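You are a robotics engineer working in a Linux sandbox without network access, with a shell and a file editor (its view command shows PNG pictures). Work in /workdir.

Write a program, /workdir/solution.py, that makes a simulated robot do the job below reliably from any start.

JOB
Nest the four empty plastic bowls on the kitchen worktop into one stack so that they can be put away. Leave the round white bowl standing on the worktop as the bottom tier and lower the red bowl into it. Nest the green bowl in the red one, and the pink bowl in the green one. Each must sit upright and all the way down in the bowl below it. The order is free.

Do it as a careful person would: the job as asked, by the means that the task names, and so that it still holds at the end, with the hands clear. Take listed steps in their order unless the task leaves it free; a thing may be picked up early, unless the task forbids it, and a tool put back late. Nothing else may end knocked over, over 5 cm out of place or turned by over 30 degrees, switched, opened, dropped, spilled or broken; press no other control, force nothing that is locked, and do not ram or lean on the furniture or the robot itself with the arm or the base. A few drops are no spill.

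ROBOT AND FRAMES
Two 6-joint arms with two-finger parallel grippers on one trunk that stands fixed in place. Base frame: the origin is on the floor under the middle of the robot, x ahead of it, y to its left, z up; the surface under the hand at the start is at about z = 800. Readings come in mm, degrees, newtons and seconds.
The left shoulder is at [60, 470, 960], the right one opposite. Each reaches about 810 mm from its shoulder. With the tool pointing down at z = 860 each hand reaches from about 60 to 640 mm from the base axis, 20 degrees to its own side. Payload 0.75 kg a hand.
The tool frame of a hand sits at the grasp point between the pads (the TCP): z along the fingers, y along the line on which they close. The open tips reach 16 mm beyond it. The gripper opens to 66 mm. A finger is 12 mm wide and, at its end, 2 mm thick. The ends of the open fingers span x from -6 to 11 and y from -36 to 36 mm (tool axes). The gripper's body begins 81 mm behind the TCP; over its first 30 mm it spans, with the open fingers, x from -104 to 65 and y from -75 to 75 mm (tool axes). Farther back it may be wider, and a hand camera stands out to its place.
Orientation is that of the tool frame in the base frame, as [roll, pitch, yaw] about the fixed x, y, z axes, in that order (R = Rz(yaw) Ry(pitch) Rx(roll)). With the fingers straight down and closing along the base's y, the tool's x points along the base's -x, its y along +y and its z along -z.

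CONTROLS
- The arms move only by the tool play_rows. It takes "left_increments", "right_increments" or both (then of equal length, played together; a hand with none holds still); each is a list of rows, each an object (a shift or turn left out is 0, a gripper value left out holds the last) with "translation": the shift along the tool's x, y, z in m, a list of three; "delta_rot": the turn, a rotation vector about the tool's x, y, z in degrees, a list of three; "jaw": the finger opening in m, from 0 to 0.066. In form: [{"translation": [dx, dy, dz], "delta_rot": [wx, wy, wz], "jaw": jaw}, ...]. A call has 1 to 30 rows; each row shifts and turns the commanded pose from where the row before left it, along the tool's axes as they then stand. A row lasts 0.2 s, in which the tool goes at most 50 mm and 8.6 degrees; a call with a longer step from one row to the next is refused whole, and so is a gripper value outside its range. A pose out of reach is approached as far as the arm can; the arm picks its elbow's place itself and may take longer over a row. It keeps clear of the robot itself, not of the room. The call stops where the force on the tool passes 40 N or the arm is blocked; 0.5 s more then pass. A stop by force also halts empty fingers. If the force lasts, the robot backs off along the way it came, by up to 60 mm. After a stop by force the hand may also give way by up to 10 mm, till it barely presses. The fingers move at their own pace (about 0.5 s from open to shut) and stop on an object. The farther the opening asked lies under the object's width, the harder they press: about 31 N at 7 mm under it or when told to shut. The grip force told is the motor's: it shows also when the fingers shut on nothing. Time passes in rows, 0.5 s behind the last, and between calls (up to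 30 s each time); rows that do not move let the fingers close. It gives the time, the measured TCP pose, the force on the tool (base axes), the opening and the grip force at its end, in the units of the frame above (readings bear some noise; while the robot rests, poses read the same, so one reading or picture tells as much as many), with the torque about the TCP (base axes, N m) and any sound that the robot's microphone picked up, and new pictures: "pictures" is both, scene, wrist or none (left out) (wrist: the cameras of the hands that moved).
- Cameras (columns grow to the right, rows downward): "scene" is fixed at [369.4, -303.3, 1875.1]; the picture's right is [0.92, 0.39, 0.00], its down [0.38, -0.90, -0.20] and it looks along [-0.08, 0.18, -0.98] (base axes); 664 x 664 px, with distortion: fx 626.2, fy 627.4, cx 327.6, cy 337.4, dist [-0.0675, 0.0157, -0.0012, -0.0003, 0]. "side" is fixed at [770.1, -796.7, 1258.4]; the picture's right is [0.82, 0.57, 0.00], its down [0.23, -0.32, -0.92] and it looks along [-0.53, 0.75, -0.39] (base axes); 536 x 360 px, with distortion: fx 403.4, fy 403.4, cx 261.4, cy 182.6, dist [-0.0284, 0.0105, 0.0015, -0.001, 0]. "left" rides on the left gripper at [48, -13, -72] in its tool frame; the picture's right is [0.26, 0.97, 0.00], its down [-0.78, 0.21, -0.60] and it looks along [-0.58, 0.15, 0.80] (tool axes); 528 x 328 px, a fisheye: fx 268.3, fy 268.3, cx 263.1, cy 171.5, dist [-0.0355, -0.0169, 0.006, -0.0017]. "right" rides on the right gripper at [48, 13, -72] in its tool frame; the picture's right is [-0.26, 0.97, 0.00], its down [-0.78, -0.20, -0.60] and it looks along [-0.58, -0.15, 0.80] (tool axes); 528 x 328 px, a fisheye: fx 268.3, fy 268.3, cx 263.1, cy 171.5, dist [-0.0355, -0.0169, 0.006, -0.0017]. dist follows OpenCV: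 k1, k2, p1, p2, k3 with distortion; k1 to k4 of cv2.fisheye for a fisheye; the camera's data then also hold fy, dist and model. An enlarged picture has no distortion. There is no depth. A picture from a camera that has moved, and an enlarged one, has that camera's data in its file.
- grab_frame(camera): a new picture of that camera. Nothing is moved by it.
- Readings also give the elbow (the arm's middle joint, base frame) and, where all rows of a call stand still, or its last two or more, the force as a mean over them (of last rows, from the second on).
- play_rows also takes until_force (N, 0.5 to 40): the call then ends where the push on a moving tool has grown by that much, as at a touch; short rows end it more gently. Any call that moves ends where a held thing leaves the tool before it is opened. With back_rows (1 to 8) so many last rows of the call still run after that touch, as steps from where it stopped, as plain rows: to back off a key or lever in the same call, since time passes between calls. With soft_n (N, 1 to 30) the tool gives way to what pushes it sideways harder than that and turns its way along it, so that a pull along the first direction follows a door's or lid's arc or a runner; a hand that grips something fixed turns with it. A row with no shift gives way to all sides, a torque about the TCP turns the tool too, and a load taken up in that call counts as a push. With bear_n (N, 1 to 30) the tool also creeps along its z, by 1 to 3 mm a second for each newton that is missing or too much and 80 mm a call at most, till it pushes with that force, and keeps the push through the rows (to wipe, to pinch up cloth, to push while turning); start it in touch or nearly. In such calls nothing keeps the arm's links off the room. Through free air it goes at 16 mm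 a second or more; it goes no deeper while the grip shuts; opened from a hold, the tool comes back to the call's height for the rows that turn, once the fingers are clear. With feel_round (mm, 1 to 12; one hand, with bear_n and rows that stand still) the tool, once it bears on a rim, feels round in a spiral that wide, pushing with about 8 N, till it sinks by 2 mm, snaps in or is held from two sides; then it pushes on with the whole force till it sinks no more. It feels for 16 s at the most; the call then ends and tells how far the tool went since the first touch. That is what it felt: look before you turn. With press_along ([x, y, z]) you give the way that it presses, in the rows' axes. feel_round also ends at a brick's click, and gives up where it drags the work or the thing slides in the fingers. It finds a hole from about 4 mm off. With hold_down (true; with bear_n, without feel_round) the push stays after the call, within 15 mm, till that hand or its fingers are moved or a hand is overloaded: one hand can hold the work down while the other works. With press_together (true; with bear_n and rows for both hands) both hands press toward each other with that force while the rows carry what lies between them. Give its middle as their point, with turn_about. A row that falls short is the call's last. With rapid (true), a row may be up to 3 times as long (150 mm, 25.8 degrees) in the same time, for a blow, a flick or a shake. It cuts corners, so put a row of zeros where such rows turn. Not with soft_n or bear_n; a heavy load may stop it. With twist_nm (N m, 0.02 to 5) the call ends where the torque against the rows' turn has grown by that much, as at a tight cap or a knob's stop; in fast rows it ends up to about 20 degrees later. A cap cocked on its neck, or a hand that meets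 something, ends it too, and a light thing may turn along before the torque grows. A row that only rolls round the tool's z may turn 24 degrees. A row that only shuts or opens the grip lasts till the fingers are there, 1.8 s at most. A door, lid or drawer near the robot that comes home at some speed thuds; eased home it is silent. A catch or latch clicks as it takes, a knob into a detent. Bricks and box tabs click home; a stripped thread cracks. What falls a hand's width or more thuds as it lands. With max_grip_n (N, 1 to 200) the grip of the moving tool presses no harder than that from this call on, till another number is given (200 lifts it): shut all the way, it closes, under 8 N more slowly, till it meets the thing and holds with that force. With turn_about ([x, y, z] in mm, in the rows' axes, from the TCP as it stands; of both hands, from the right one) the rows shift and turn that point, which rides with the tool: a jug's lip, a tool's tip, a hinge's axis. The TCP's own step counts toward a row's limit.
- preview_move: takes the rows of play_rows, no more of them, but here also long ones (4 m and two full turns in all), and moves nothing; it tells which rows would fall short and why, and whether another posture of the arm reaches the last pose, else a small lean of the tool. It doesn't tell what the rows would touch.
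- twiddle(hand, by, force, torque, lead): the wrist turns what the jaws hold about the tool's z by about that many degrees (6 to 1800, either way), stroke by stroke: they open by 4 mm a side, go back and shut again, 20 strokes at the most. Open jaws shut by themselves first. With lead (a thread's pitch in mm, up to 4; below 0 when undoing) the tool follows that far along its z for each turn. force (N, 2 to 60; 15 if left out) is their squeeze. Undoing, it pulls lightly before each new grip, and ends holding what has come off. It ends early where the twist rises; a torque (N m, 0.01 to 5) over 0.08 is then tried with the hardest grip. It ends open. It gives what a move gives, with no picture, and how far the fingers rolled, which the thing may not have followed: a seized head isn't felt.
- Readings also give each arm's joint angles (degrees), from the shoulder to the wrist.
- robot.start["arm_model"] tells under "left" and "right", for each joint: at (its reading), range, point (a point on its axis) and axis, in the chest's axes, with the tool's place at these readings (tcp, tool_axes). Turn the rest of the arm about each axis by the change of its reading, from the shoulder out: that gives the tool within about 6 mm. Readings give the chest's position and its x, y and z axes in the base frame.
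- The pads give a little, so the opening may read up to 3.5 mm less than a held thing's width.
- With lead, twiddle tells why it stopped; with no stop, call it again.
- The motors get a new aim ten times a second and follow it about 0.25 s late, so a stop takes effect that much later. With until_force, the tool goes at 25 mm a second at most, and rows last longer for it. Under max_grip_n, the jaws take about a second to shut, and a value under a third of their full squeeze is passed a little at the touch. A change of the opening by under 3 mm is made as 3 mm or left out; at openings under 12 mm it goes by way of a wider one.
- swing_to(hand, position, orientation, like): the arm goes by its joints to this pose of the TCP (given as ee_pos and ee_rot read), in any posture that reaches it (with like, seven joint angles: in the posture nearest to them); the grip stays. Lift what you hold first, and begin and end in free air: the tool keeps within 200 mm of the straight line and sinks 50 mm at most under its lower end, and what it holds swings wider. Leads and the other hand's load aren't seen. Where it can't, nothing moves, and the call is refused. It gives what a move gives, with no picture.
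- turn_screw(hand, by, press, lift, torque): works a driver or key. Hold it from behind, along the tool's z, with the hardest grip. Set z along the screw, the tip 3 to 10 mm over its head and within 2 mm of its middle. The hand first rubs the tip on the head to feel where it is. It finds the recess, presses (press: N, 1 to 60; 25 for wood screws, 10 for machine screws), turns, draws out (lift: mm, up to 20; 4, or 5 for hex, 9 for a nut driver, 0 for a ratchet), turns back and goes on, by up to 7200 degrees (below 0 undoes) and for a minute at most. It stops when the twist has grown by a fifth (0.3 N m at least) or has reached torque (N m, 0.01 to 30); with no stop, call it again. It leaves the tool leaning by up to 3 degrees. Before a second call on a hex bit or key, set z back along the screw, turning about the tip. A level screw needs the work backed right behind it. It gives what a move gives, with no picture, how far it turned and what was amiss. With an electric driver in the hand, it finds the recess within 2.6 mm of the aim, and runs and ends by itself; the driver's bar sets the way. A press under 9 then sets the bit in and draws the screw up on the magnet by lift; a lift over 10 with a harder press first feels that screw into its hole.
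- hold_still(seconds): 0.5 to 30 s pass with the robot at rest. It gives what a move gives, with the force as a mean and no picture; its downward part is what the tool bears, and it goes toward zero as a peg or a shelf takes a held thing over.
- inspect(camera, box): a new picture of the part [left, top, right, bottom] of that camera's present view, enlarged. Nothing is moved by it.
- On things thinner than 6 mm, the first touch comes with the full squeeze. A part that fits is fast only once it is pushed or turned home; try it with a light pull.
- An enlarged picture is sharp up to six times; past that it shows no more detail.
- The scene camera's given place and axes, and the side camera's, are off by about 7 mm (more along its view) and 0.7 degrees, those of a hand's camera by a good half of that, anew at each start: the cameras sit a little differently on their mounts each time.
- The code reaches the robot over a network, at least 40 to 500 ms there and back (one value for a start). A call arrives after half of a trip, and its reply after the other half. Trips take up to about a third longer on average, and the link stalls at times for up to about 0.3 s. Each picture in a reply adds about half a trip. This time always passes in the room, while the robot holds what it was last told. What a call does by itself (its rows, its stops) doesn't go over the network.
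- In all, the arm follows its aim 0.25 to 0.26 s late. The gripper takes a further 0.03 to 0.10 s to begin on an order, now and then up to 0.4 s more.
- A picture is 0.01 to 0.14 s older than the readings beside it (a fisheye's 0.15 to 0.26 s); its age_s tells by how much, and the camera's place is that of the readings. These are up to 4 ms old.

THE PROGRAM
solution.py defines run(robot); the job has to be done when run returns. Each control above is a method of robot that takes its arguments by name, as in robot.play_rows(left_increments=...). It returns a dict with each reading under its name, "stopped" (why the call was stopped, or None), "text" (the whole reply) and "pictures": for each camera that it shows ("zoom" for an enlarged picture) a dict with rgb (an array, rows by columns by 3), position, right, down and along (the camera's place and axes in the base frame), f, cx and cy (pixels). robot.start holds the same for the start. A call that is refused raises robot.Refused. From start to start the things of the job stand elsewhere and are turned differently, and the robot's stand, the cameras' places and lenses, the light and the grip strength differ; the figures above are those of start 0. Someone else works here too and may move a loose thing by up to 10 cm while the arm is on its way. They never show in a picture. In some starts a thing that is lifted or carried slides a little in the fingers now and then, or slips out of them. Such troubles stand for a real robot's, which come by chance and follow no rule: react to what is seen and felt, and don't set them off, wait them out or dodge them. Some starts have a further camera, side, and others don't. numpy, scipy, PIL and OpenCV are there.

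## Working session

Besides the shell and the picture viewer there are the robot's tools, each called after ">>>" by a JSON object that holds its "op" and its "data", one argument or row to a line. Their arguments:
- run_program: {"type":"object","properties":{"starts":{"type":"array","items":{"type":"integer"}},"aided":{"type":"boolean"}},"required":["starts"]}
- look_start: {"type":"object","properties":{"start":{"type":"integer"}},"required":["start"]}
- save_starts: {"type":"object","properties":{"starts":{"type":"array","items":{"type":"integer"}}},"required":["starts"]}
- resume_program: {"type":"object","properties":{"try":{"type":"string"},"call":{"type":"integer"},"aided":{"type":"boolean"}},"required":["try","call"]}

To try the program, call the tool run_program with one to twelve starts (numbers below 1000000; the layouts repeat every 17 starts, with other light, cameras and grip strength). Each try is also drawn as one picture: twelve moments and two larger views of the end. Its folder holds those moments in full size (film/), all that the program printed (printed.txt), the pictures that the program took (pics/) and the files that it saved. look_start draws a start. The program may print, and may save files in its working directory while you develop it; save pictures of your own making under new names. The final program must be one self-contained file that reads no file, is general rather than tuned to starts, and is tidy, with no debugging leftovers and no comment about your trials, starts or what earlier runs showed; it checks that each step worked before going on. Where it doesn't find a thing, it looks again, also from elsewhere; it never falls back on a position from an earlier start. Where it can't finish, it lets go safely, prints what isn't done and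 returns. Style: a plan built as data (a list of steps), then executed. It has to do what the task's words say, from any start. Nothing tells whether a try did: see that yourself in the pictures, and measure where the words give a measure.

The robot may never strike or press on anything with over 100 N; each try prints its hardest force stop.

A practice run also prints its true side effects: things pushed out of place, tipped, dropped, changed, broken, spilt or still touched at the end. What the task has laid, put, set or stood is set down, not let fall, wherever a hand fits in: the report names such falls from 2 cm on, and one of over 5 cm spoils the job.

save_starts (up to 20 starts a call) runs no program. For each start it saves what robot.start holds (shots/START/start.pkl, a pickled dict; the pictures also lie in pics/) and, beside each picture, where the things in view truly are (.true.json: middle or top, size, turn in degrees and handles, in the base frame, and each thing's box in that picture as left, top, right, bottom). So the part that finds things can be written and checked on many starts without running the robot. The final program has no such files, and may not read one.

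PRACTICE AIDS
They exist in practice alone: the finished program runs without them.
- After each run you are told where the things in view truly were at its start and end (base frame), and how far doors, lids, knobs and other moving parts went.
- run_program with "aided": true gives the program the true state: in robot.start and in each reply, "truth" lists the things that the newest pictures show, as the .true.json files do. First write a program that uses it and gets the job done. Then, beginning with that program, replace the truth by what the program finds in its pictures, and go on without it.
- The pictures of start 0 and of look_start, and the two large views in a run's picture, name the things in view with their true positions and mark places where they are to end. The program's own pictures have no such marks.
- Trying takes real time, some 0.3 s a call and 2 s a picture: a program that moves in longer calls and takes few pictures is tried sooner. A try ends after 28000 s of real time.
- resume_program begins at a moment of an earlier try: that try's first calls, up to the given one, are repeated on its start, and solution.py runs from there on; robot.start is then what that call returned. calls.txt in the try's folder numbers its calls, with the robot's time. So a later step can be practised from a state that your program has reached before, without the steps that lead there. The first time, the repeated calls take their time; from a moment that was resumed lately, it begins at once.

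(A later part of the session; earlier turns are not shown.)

```bash
cd /workdir && sed -n 521,980p solution.py
```

```text
        if np.linalg.norm(goal.at - self.pose.at) > 30 or self.opening < OPEN - 1:
            self.move(goal, arc=True, jaw=OPEN)

    def park(self):
        """Draw the hand back over the robot's own deck, out of the overhead camera's way."""
        self.hover(55, 330, WORKTOP + 230)

    # sight

    def look(self):
        """A view from the hand's camera, with the fingers left out."""
        picture = self.robot.grab_frame(camera=self.side)["pictures"][self.side]
        if not self.levelled and self.opening > OPEN - 1:
            # The brightest of several pictures shows the dark fingers against a light ground.
            self.backdrop = np.maximum(self.backdrop, picture["rgb"])
            error = mount_error(View(dict(picture, rgb=self.backdrop), self.stated_mount), self.opening)
            self.mount = Pose(self.stated_mount.at + error, self.stated_mount.axes)
        tool = self.pose
        view = View(picture, Pose(tool.at + tool.axes @ self.mount.at, tool.axes @ self.mount.axes))
        for piece in finger_body(self.opening):
            view.hide(tool.at + piece @ tool.axes.T, 3)
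        return view

    def level_by(self, rim):
        """Take this upright bowl's normal for the true vertical. Returns its rim as corrected by that."""
        tool = self.pose
        axis = np.cross(rim.normal, UP)
        correction = turn(axis / max(np.linalg.norm(axis), 1e-9) * angle(rim.normal, UP))
        self.skew = self.skew @ tool.axes.T @ correction @ tool.axes
        self.levelled = True
        return Rim(tool.at + correction @ (rim.at - tool.at), UP)

    def measure_grip(self, view):
        """Find how the bowl lies in the fingers. Returns whether it was seen there."""
        tool = self.pose
        pads = Pose(tool.at + tool.axes @ [PADS_X, 0, TIP - GRIP_DEPTH - 3], tool.axes)  # a wall can only slide out
        guesses = [tool.axes @ turn([0, 0, twist]) for twist in (0, -14, 14)]
        fit = best([fit_bowl(view, self.bowl, Rim(tool.at + axes @ self.grip.at, axes @ self.grip.normal), 10,
                             reach=20, rim_only=True, pinch=pads) for axes in guesses], 0.15)
        if fit:
            self.grip = Rim((fit.at - tool.at) @ tool.axes, fit.normal @ tool.axes)
        return bool(fit) and self.pinching


# ---------------------------------------------------------------- the job

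HOVER = 110.0  # the hand looks at a bowl from this far back along the fingers
HEADROOM = 26.0  # between a carried bowl and the rims that it passes over
TIP_FLOOR = 64.0  # in the stack, the fingertips go little lower than this over the worktop
LAST_WAY = 20.0  # at most so much of its way into the stack a bowl slides down the opening fingers
REACH = 712.0  # from the shoulder to a bowl that the hand still holds level with ease
LEANING = 25.0  # a bowl can be picked up this much farther away
SIDES = (0, 15, -15, 30, -30, 45, -45)  # where a wall can be pinched, from the side toward the shoulder
MOST_PROUD = {RED: 5.0, GREEN: 0.8, PINK: 1.5}  # how far over its seat a rim may be seen to lie
RESEATS = 3  # for each bowl
STROKES = 2  # in all, since each draws the stack along by about a centimetre
ROUNDS = 12

Step = namedtuple("Step", "action hand bowl details", defaults=[()])


class OutOfSight(Setback):
    """A bowl was not found from any lookout."""


def seat_in(white, bowl):
    """Where the bowl's rim comes to lie in a stack whose white rim is here."""
    return white + UP * (bowl.seat - WHITE.height)


def locate(view, hand, bowl):
    """The bowl's place, and the white one's if it is in that, from a hand's view or (with no hand) from overhead."""
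    if hand:
        near, span, bias, looseness = hand.pose.at, 330, hand.bias, dict(lean=6, rise=15, reach=14)
    else:
        near, span, bias, looseness = np.array([450.0, 0, 0]), 650, 0, dict(lean=1, rise=2, reach=6)
    fit = best([find_bowl(view, bowl, at_height(near, WORKTOP + height), span, 0.5, **looseness)
                for height in sorted({bowl.height, bowl.seat})], 0.5)
    fits = {bowl: fit} if fit else {}
    if fit and bowl is not WHITE:
        white = find_below(view, bowl, fit, WHITE, at_height(fit.at, WORKTOP + WHITE.height), looseness["reach"])
        if white and white.share > 0.3 and apart(white.at, fit.at) < 30:
            fits[WHITE] = white
    return {found: at_height(rim.at - bias, WORKTOP + found.height) for found, rim in fits.items()}


class Job:
    def __init__(self, robot):
        self.robot = robot
        self.hands = [Hand(robot, side) for side in HANDS]
        self.places = {}  # of the white bowl and the loose ones, as the overhead camera has them
        self.top = WHITE  # the uppermost bowl in the stack
        self.seated = {WHITE: True}  # for the nested bowls that were checked: whether they sit as they should
        self.reseats, self.strokes = Counter(), 0
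        self.corners = 0.0  # the bearing of the corners of the bowls in the stack
        self.row = {}  # where the bowls stood at first: along there the worktop is known to be sound

    # finding things

    def overhead(self):
        return View(self.robot.grab_frame(camera="scene")["pictures"]["scene"])

    def lookouts(self):
        """Views of the worktop, each with the hand that took it: from overhead first, then from the hands."""
        yield self.overhead(), None
        for hand in self.hands:
            for bearing in (60, 35, 10, -15):
                hand.hover(bearing, 500, WORKTOP + 200)
                yield hand.look(), hand
            hand.park()
            yield self.overhead(), None

    def survey(self):
        """Find the stack and the bowls that are not yet in it."""
        places, top = {}, self.top
        for view, hand in self.lookouts():
            for bowl in reversed(BOWLS):
                if bowl not in places:
                    places.update(locate(view, hand, bowl))
            if WHITE in places:
                top = [bowl for bowl in BOWLS if bowl in places and apart(places[bowl], places[WHITE]) < 30][-1]
            wanted = (WHITE, *BOWLS[BOWLS.index(top) + 1:])
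            missing = [f"the {bowl.name} bowl" for bowl in wanted if bowl not in places]
            if not missing:
                break
        else:
            raise OutOfSight("not in sight: " + ", ".join(missing))
        for hand in self.hands:
            hand.park()
        self.places, self.top = {bowl: places[bowl] for bowl in wanted}, top
        self.row = {**self.places, **self.row}

    def refind_stack(self, hand):
        """Look from overhead for a stack that is no longer where it was."""
        view = self.overhead()
        view.hide(outline(view, hand.bowl, Rim(hand.held.at - hand.bias, UP))[0], 2)
        fit = find_bowl(view, self.top, seat_in(self.places[WHITE], self.top), 150, 0.25, lean=1, rise=2, reach=6)
        if not fit:
            raise Setback("the stack is not in sight")
        self.places[WHITE] = at_height(fit.at, WORKTOP + WHITE.height)

    def sight(self, hand, bowl, expected):
        """The bowl's rim as the hand's camera sees it. An upright bowl also shows the hand the true vertical."""
        fit = find_bowl(hand.look(), bowl, expected, 140, 0.35, lean=3 if hand.levelled else 8)
        if not fit:
            raise Setback(f"the {hand.side} hand does not see the {bowl.name} bowl")
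        if abs(fit.at[2] - expected[2]) > 35 or angle(fit.normal, UP) > 35:
            raise Setback(f"the {bowl.name} bowl does not stand upright on the worktop")
        if angle(fit.normal, UP) < (4 if hand.levelled else 12):
            return hand.level_by(fit)
        return Rim(fit.at, fit.normal)

    def sight_closely(self, hand, bowl, rim):
        """The rim of the stack's top bowl, as the hand sees it from just above."""
        fit = best([fit_bowl(hand.look(), bowl, rim, lean=2, rise=3, reach=10, rim_only=True)], 0.2)
        if not fit:
            raise Setback(f"the {hand.side} hand does not see the {bowl.name} bowl")
        return Rim(fit.at, fit.normal)

    def stack_under(self, view, hand, white, reach):
        """Where the white rim is under the held bowl; where it fades into a light ground, the top bowl tells it."""
        for lower in (WHITE, self.top):
            guess = seat_in(white, lower)
            fit = find_below(view, hand.bowl, hand.held, lower, guess, reach)
            if fit:
                return white + fit.at - guess
        return None

    def stack_views(self, hand, bowl):
        """Look at the stack from above, from one side after another. Yields its top rim and the white one's place."""
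        for aside in hand.inward * np.array([0, 22, -15, 40]):
            seat = seat_in(self.places[WHITE] + hand.bias, bowl)
            beside = hand.heading(seat, aside) @ [10, 22 * hand.inward, 0]  # from here the fingers hide little
            pose = hand.pinch_pose(bowl, Rim(seat + beside, UP), TIP, aside)
            hand.move(hand.within_reach(backed(pose, HOVER + 20), pose.at), arc=True, jaw=OPEN)
            view = hand.look()
            fit = find_bowl(view, bowl, seat, 140, 0.35, lean=10)
            white = fit and find_below(view, bowl, fit, WHITE, fit.at + UP * (WHITE.height - bowl.seat), 14)
            if white and white.share > 0.25:
                # The white wall takes on the colour of the bowl beside it, so the edge nearest the seat is preferred.
                close = fit_bowl(view, bowl, Rim(seat_in(white.at, bowl), UP), lean=4, rise=8, reach=5)
                fit = best([close], 0.85 * fit.share) or fit
                self.places[WHITE] = at_height(white.at - hand.bias, WORKTOP + WHITE.height)
                yield Rim(fit.at, fit.normal), white.at

    # planning

    def room(self, point, bowl, gone=()):
        """How far the point is from the nearest bowl other than this one."""
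        return min(apart(point, at) - other.radius
                   for other, at in self.places.items() if other is not bowl and other not in gone)

    def free_spots(self, bowl, gone=()):
        """Places along the row of bowls where this one can stand clear of the others."""
        xs, ys, _ = np.transpose(list(self.row.values()))
        spots = [np.array([xs.min(), y, WORKTOP + bowl.height]) for y in np.arange(ys.min(), ys.max() + 4, 4.0)]
        return [spot for spot in spots if self.room(spot, bowl, gone) > bowl.radius + 22]

    def route(self, bowl):
        """The steps that bring a loose bowl into the stack: by one hand, or passed on by way of the worktop."""
        at, stack = self.places[bowl], self.places[WHITE]

        def strain(hand, start, end):
            return max(hand.distance(start) - LEANING, hand.distance(end))

        hand = min(self.hands, key=lambda hand: strain(hand, at, stack))
        direct = strain(hand, at, stack)
        giver, taker = (min(self.hands, key=lambda hand: hand.distance(end)) for end in (at, stack))
        spots = self.free_spots(bowl, gone=BOWLS[1:BOWLS.index(bowl)])
        relays = [max(strain(giver, at, spot), strain(taker, spot, stack)) for spot in spots]
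        steps = []
        if direct > REACH and min(relays, default=direct) < direct - 20:
            hand = taker
            steps = [Step(self.pick, giver, bowl), Step(self.set_down, giver, bowl, [spots[np.argmin(relays)]])]
        return steps + [Step(self.pick, hand, bowl), Step(self.nest, hand, bowl), Step(self.check, hand, bowl)]

    def plan(self):
        """The steps that are still to do."""
        hand = min(self.hands, key=lambda hand: hand.distance(self.places[WHITE]))
        steps = []
        if self.top not in self.seated:
            steps = [Step(self.check, hand, self.top)]
        elif not self.seated[self.top] and self.reseats[self.top] < RESEATS:
            steps = [Step(self.reseat, hand, self.top), Step(self.check, hand, self.top)]
        for bowl in BOWLS[BOWLS.index(self.top) + 1:]:
            steps += self.route(bowl)
        return steps

    # parts of steps

    def grasp(self, hand, bowl, rim, pose):
        """Shut the fingers on the wall at this pose, lift the bowl a little and see that it has come along."""
        if np.linalg.norm(pose.at - hand.pose.at) > 3:
            hand.move(hand.within_reach(pose, pose.at), pace=8, within=2)
        hand.set_jaw(0)
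        if not hand.pinching:
            raise Setback(f"the fingers missed the wall of the {bowl.name} bowl")
        hand.bowl, hand.grip = bowl, Rim((rim.at - pose.at) @ pose.axes, rim.normal @ pose.axes)
        tool = hand.pose
        hand.move(hand.within_reach(Pose(tool.at + 22 * UP, tool.axes), tool.at), pace=12)
        if not hand.measure_grip(hand.look()):
            raise Setback(f"the {bowl.name} bowl is not in the hand")

    def carry(self, hand, to, aside=0.0):
        """Take the held bowl to above this place, high enough to pass over the others."""
        height = WORKTOP + hand.bias[2] + WHITE.height + HEADROOM + hand.bowl.height
        if hand.held.at[2] < height - 10:
            hand.move(hand.carrying(at_height(hand.held.at, height)), pace=20, within=8)
        hand.move(hand.carrying(at_height(to, height), aside), pace=25, within=6)

    def let_go(self, hand, opening):
        hand.set_jaw(opening)
        hand.bowl = None
        hand.back_out(48)

    def loosen(self, hand, bowl, rim, depth, aside):
        """Lift the stack's top bowl a little."""
        pose = hand.pinch_pose(bowl, rim, depth, aside)
        hand.move(hand.within_reach(backed(pose, depth + 20), pose.at), pace=15, jaw=16, within=3)
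        rim = self.sight_closely(hand, bowl, rim)
        self.grasp(hand, bowl, rim, hand.pinch_pose(bowl, rim, depth, aside))
        self.top = BOWLS[BOWLS.index(bowl) - 1]
        self.places[WHITE] = at_height(hand.held.at - hand.bias, WORKTOP + WHITE.height)
        # It is put back turned: by half a flat at first, and by less each further time.
        self.corners = hand.bearing(rim.at) + aside + hand.corner() - hand.twist() + FLAT / (1 + self.reseats[bowl])

    def stroke(self, hand, bowl, rim):
        """Turn the stack's top bowl to and fro with one pad on its inner wall, so that it finds the flats below."""
        opening, aside = 44.0, -20 * hand.inward  # from this side the stack is drawn along the worktop, not off it

        def pad_to(depth, outward, turned, **manner):
            pose = hand.pinch_pose(bowl, rim, depth, aside + turned)
            at = pose.at - pose.axes[:, 1] * hand.inward * (opening / 2 + 1 + outward)
            hand.move(hand.within_reach(Pose(at, pose.axes), pose.at), **manner)

        if not self.strokes:
            self.corners += FLAT / 2  # so far it has to turn to sink
        self.strokes += 1
        pad_to(-15, -12, 0, pace=15, jaw=opening)
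        pad_to(20, -12, 0, pace=8, within=3)
        rim = self.sight_closely(hand, bowl, rim)
        for depth, outward, turned in ((20, 2, 0), (14, 7, 16), (6, 12, -16), (6, -4, -16)):
            pad_to(depth, outward, turned, pace=4)
        hand.back_out(48)
        self.seated.pop(bowl)

    # the steps

    def pick(self, hand, bowl):
        """Pinch a loose bowl's wall and lift it, looking on the way down and starting anew if it has been moved."""
        listed = self.places[bowl]
        rim, stage = Rim(listed + hand.bias, UP), 0

        def finger_room(aside):
            at = self.places[bowl]
            return min(self.room(at - hand.heading(at, aside)[:, 0] * (bowl.radius + 35), bowl), 34)

        for attempt in range(12):
            aside = max(SIDES, key=finger_room)
            pose = hand.pinch_pose(bowl, rim, GRIP_DEPTH, aside)
            goal = hand.within_reach(backed(pose, (HOVER + 12, GRIP_DEPTH + 29, 0)[stage]), pose.at)
            if stage:
                hand.move(goal, pace=15, jaw=32, within=3)
            else:
                hand.move(goal, arc=True, jaw=OPEN)
            expected, rim = rim, self.sight(hand, bowl, rim.at)
            if apart(rim.at, expected.at) > (45, 18, 10)[stage]:
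                if stage:
                    hand.back_out(60)
                self.places[bowl], stage = at_height(rim.at - hand.bias, listed[2]), 0
            elif stage < 2:
                stage += 1
            else:
                break
        else:
            raise Setback(f"the {bowl.name} bowl does not stay where it is")
        if attempt == 2:
            hand.bias = rim.at - listed
        self.grasp(hand, bowl, rim, hand.pinch_pose(bowl, rim, GRIP_DEPTH, aside))

    def nest(self, hand, bowl):
        """Lower the held bowl into the stack, looking on the way down and starting anew if that has been moved."""
        white, origin, aside = self.places[WHITE] + hand.bias, hand.held.at, 0.0
        stage = 0 if bowl in self.places else 1
        for _ in range(12):
            corner = hand.bearing(white) + hand.corner() + aside
            if self.top is WHITE:
                self.corners = corner
            aside += (self.corners - corner + FLAT / 2) % FLAT - FLAT / 2
            if stage:
                seat = seat_in(white, bowl)
                tips = backed(hand.carrying(seat, aside), -TIP).at[2] - (white[2] - WHITE.height)
                gap = np.clip(TIP_FLOOR - tips, 4, LAST_WAY) + (18 if stage == 1 else 0)
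                hand.move(hand.carrying(seat + UP * gap, aside), pace=10, within=3)
            else:
                self.carry(hand, white, aside)
            view = hand.look()
            if stage < 2 and not hand.measure_grip(view):
                raise Setback(f"the {bowl.name} bowl is no longer in the hand")
            seen = self.stack_under(view, hand, white, 14 if stage else 30)
            if seen is None:
                self.carry(hand, origin)
                self.refind_stack(hand)
                white, stage = self.places[WHITE] + hand.bias, 0
                continue
            moved, white = apart(seen, white), seen
            self.places[WHITE] = at_height(white - hand.bias, WORKTOP + WHITE.height)
            if moved > (20, 10, 7)[stage]:
                stage = 0
            elif stage < 2:
                stage += 1
            else:
                break
        else:
            raise Setback("the stack does not stay where it is")
        self.let_go(hand, WHITE.radius - bowl.radius)
        self.top = bowl
        self.places.pop(bowl, None)
        self.seated.pop(bowl, None)

    def set_down(self, hand, bowl, spot):
        """Stand the held bowl on the worktop at this spot."""
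        self.carry(hand, spot + hand.bias)
        for gap in (25, 1):
            hand.measure_grip(hand.look())
            if not hand.pinching:
                raise Setback(f"the {bowl.name} bowl is no longer in the hand")
            hand.move(hand.carrying(spot + hand.bias + UP * gap), pace=10, within=3)
        self.let_go(hand, 30)
        self.places[bowl] = spot
        hand.park()

    def reseat(self, hand, bowl):
        """Lift a badly seated bowl where its wall stands highest and nest it anew, or stroke it if it lies too deep."""
        self.reseats[bowl] += 1
        rim, white = next(self.stack_views(hand, bowl), (None, None))
        if not rim:
            raise Setback(f"the {bowl.name} bowl is not in the stack")
        aside = max(SIDES, key=lambda aside: hand.heading(rim.at, aside)[:, 0] @ rim.normal - abs(aside) / 2000)
        free_wall = hand.pinch_pose(bowl, rim, TIP, aside).at[2] - white[2]
        if free_wall >= 5:
            self.loosen(hand, bowl, rim, np.clip(free_wall, 10, TIP), aside)
            self.nest(hand, bowl)
        elif self.strokes < STROKES:
            self.stroke(hand, bowl, rim)
        else:
            self.reseats[bowl] = RESEATS
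            raise Setback(f"the {bowl.name} bowl lies too deep in the stack to be pinched again")

    def check(self, hand, bowl):
        """See that the bowl sits upright and all the way down. If the first view doubts it, two of three decide."""
        on_high_bowl = not all(self.seated.get(lower) for lower in BOWLS[:BOWLS.index(bowl)])
        verdicts = []
        for rim, white in self.stack_views(hand, bowl):
            proud = rim.at[2] - seat_in(white, bowl)[2]
            verdicts.append(angle(rim.normal, UP) < 6 and proud < MOST_PROUD[bowl] + (2.5 if on_high_bowl else 0))
            self.seated[bowl] = 2 * sum(verdicts) >= len(verdicts)
            if verdicts[0] or verdicts.count(verdicts[-1]) == 2:
                break
        hand.park()
        if not self.seated.get(bowl):
            raise Setback(f"the {bowl.name} bowl does not sit upright and all the way down in the stack")

    # the whole

    def free_hands(self):
        """Put down what is held, and draw both hands back."""
        for hand in self.hands:
            if hand.bowl and hand.pinching:
                spots = self.free_spots(hand.bowl) or [self.row[hand.bowl]]
                spot = min(spots, key=lambda spot: apart(spot, hand.held.at) + hand.distance(spot))
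                self.set_down(hand, hand.bowl, spot)
            hand.bowl = None
            if hand.pose.at[2] < WORKTOP + 140:
                hand.set_jaw(max(hand.opening, 12))
                hand.back_out(70)
            hand.park()
            if not hand.levelled:
                hand.look()  # over the deck the fingers' outline shows well, and with it the camera's place

    def work(self):
        """Survey, plan and execute until nothing is left to do, afresh after each setback."""
        searches = 0
        for _ in range(ROUNDS):
            try:
                self.free_hands()
                self.survey()
                steps = self.plan()
                if not steps:
                    return
                for action, hand, bowl, details in steps:
                    action(hand, bowl, *details)
            except (Setback, self.robot.Refused) as setback:
                print(f"Setback: {setback}")
                searches = searches + 1 if isinstance(setback, OutOfSight) else 0
                if searches == 2:
                    break
        for _ in range(3):
            try:
                return self.free_hands()
            except (Setback, self.robot.Refused) as setback:
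                print(f"Setback: {setback}")

    def report(self):
        nested = BOWLS[:BOWLS.index(self.top) + 1]
        faults = [f"the {bowl.name} bowl is not in the stack" for bowl in BOWLS if bowl not in nested]
        faults += [f"the {bowl.name} bowl was not seen to sit upright and all the way down"
                   for bowl in nested if not self.seated.get(bowl)]
        print("Not done: " + "; ".join(faults) if faults else "The four bowls are nested.")


def run(robot):
    job = Job(robot)
    job.work()
    job.report()
```

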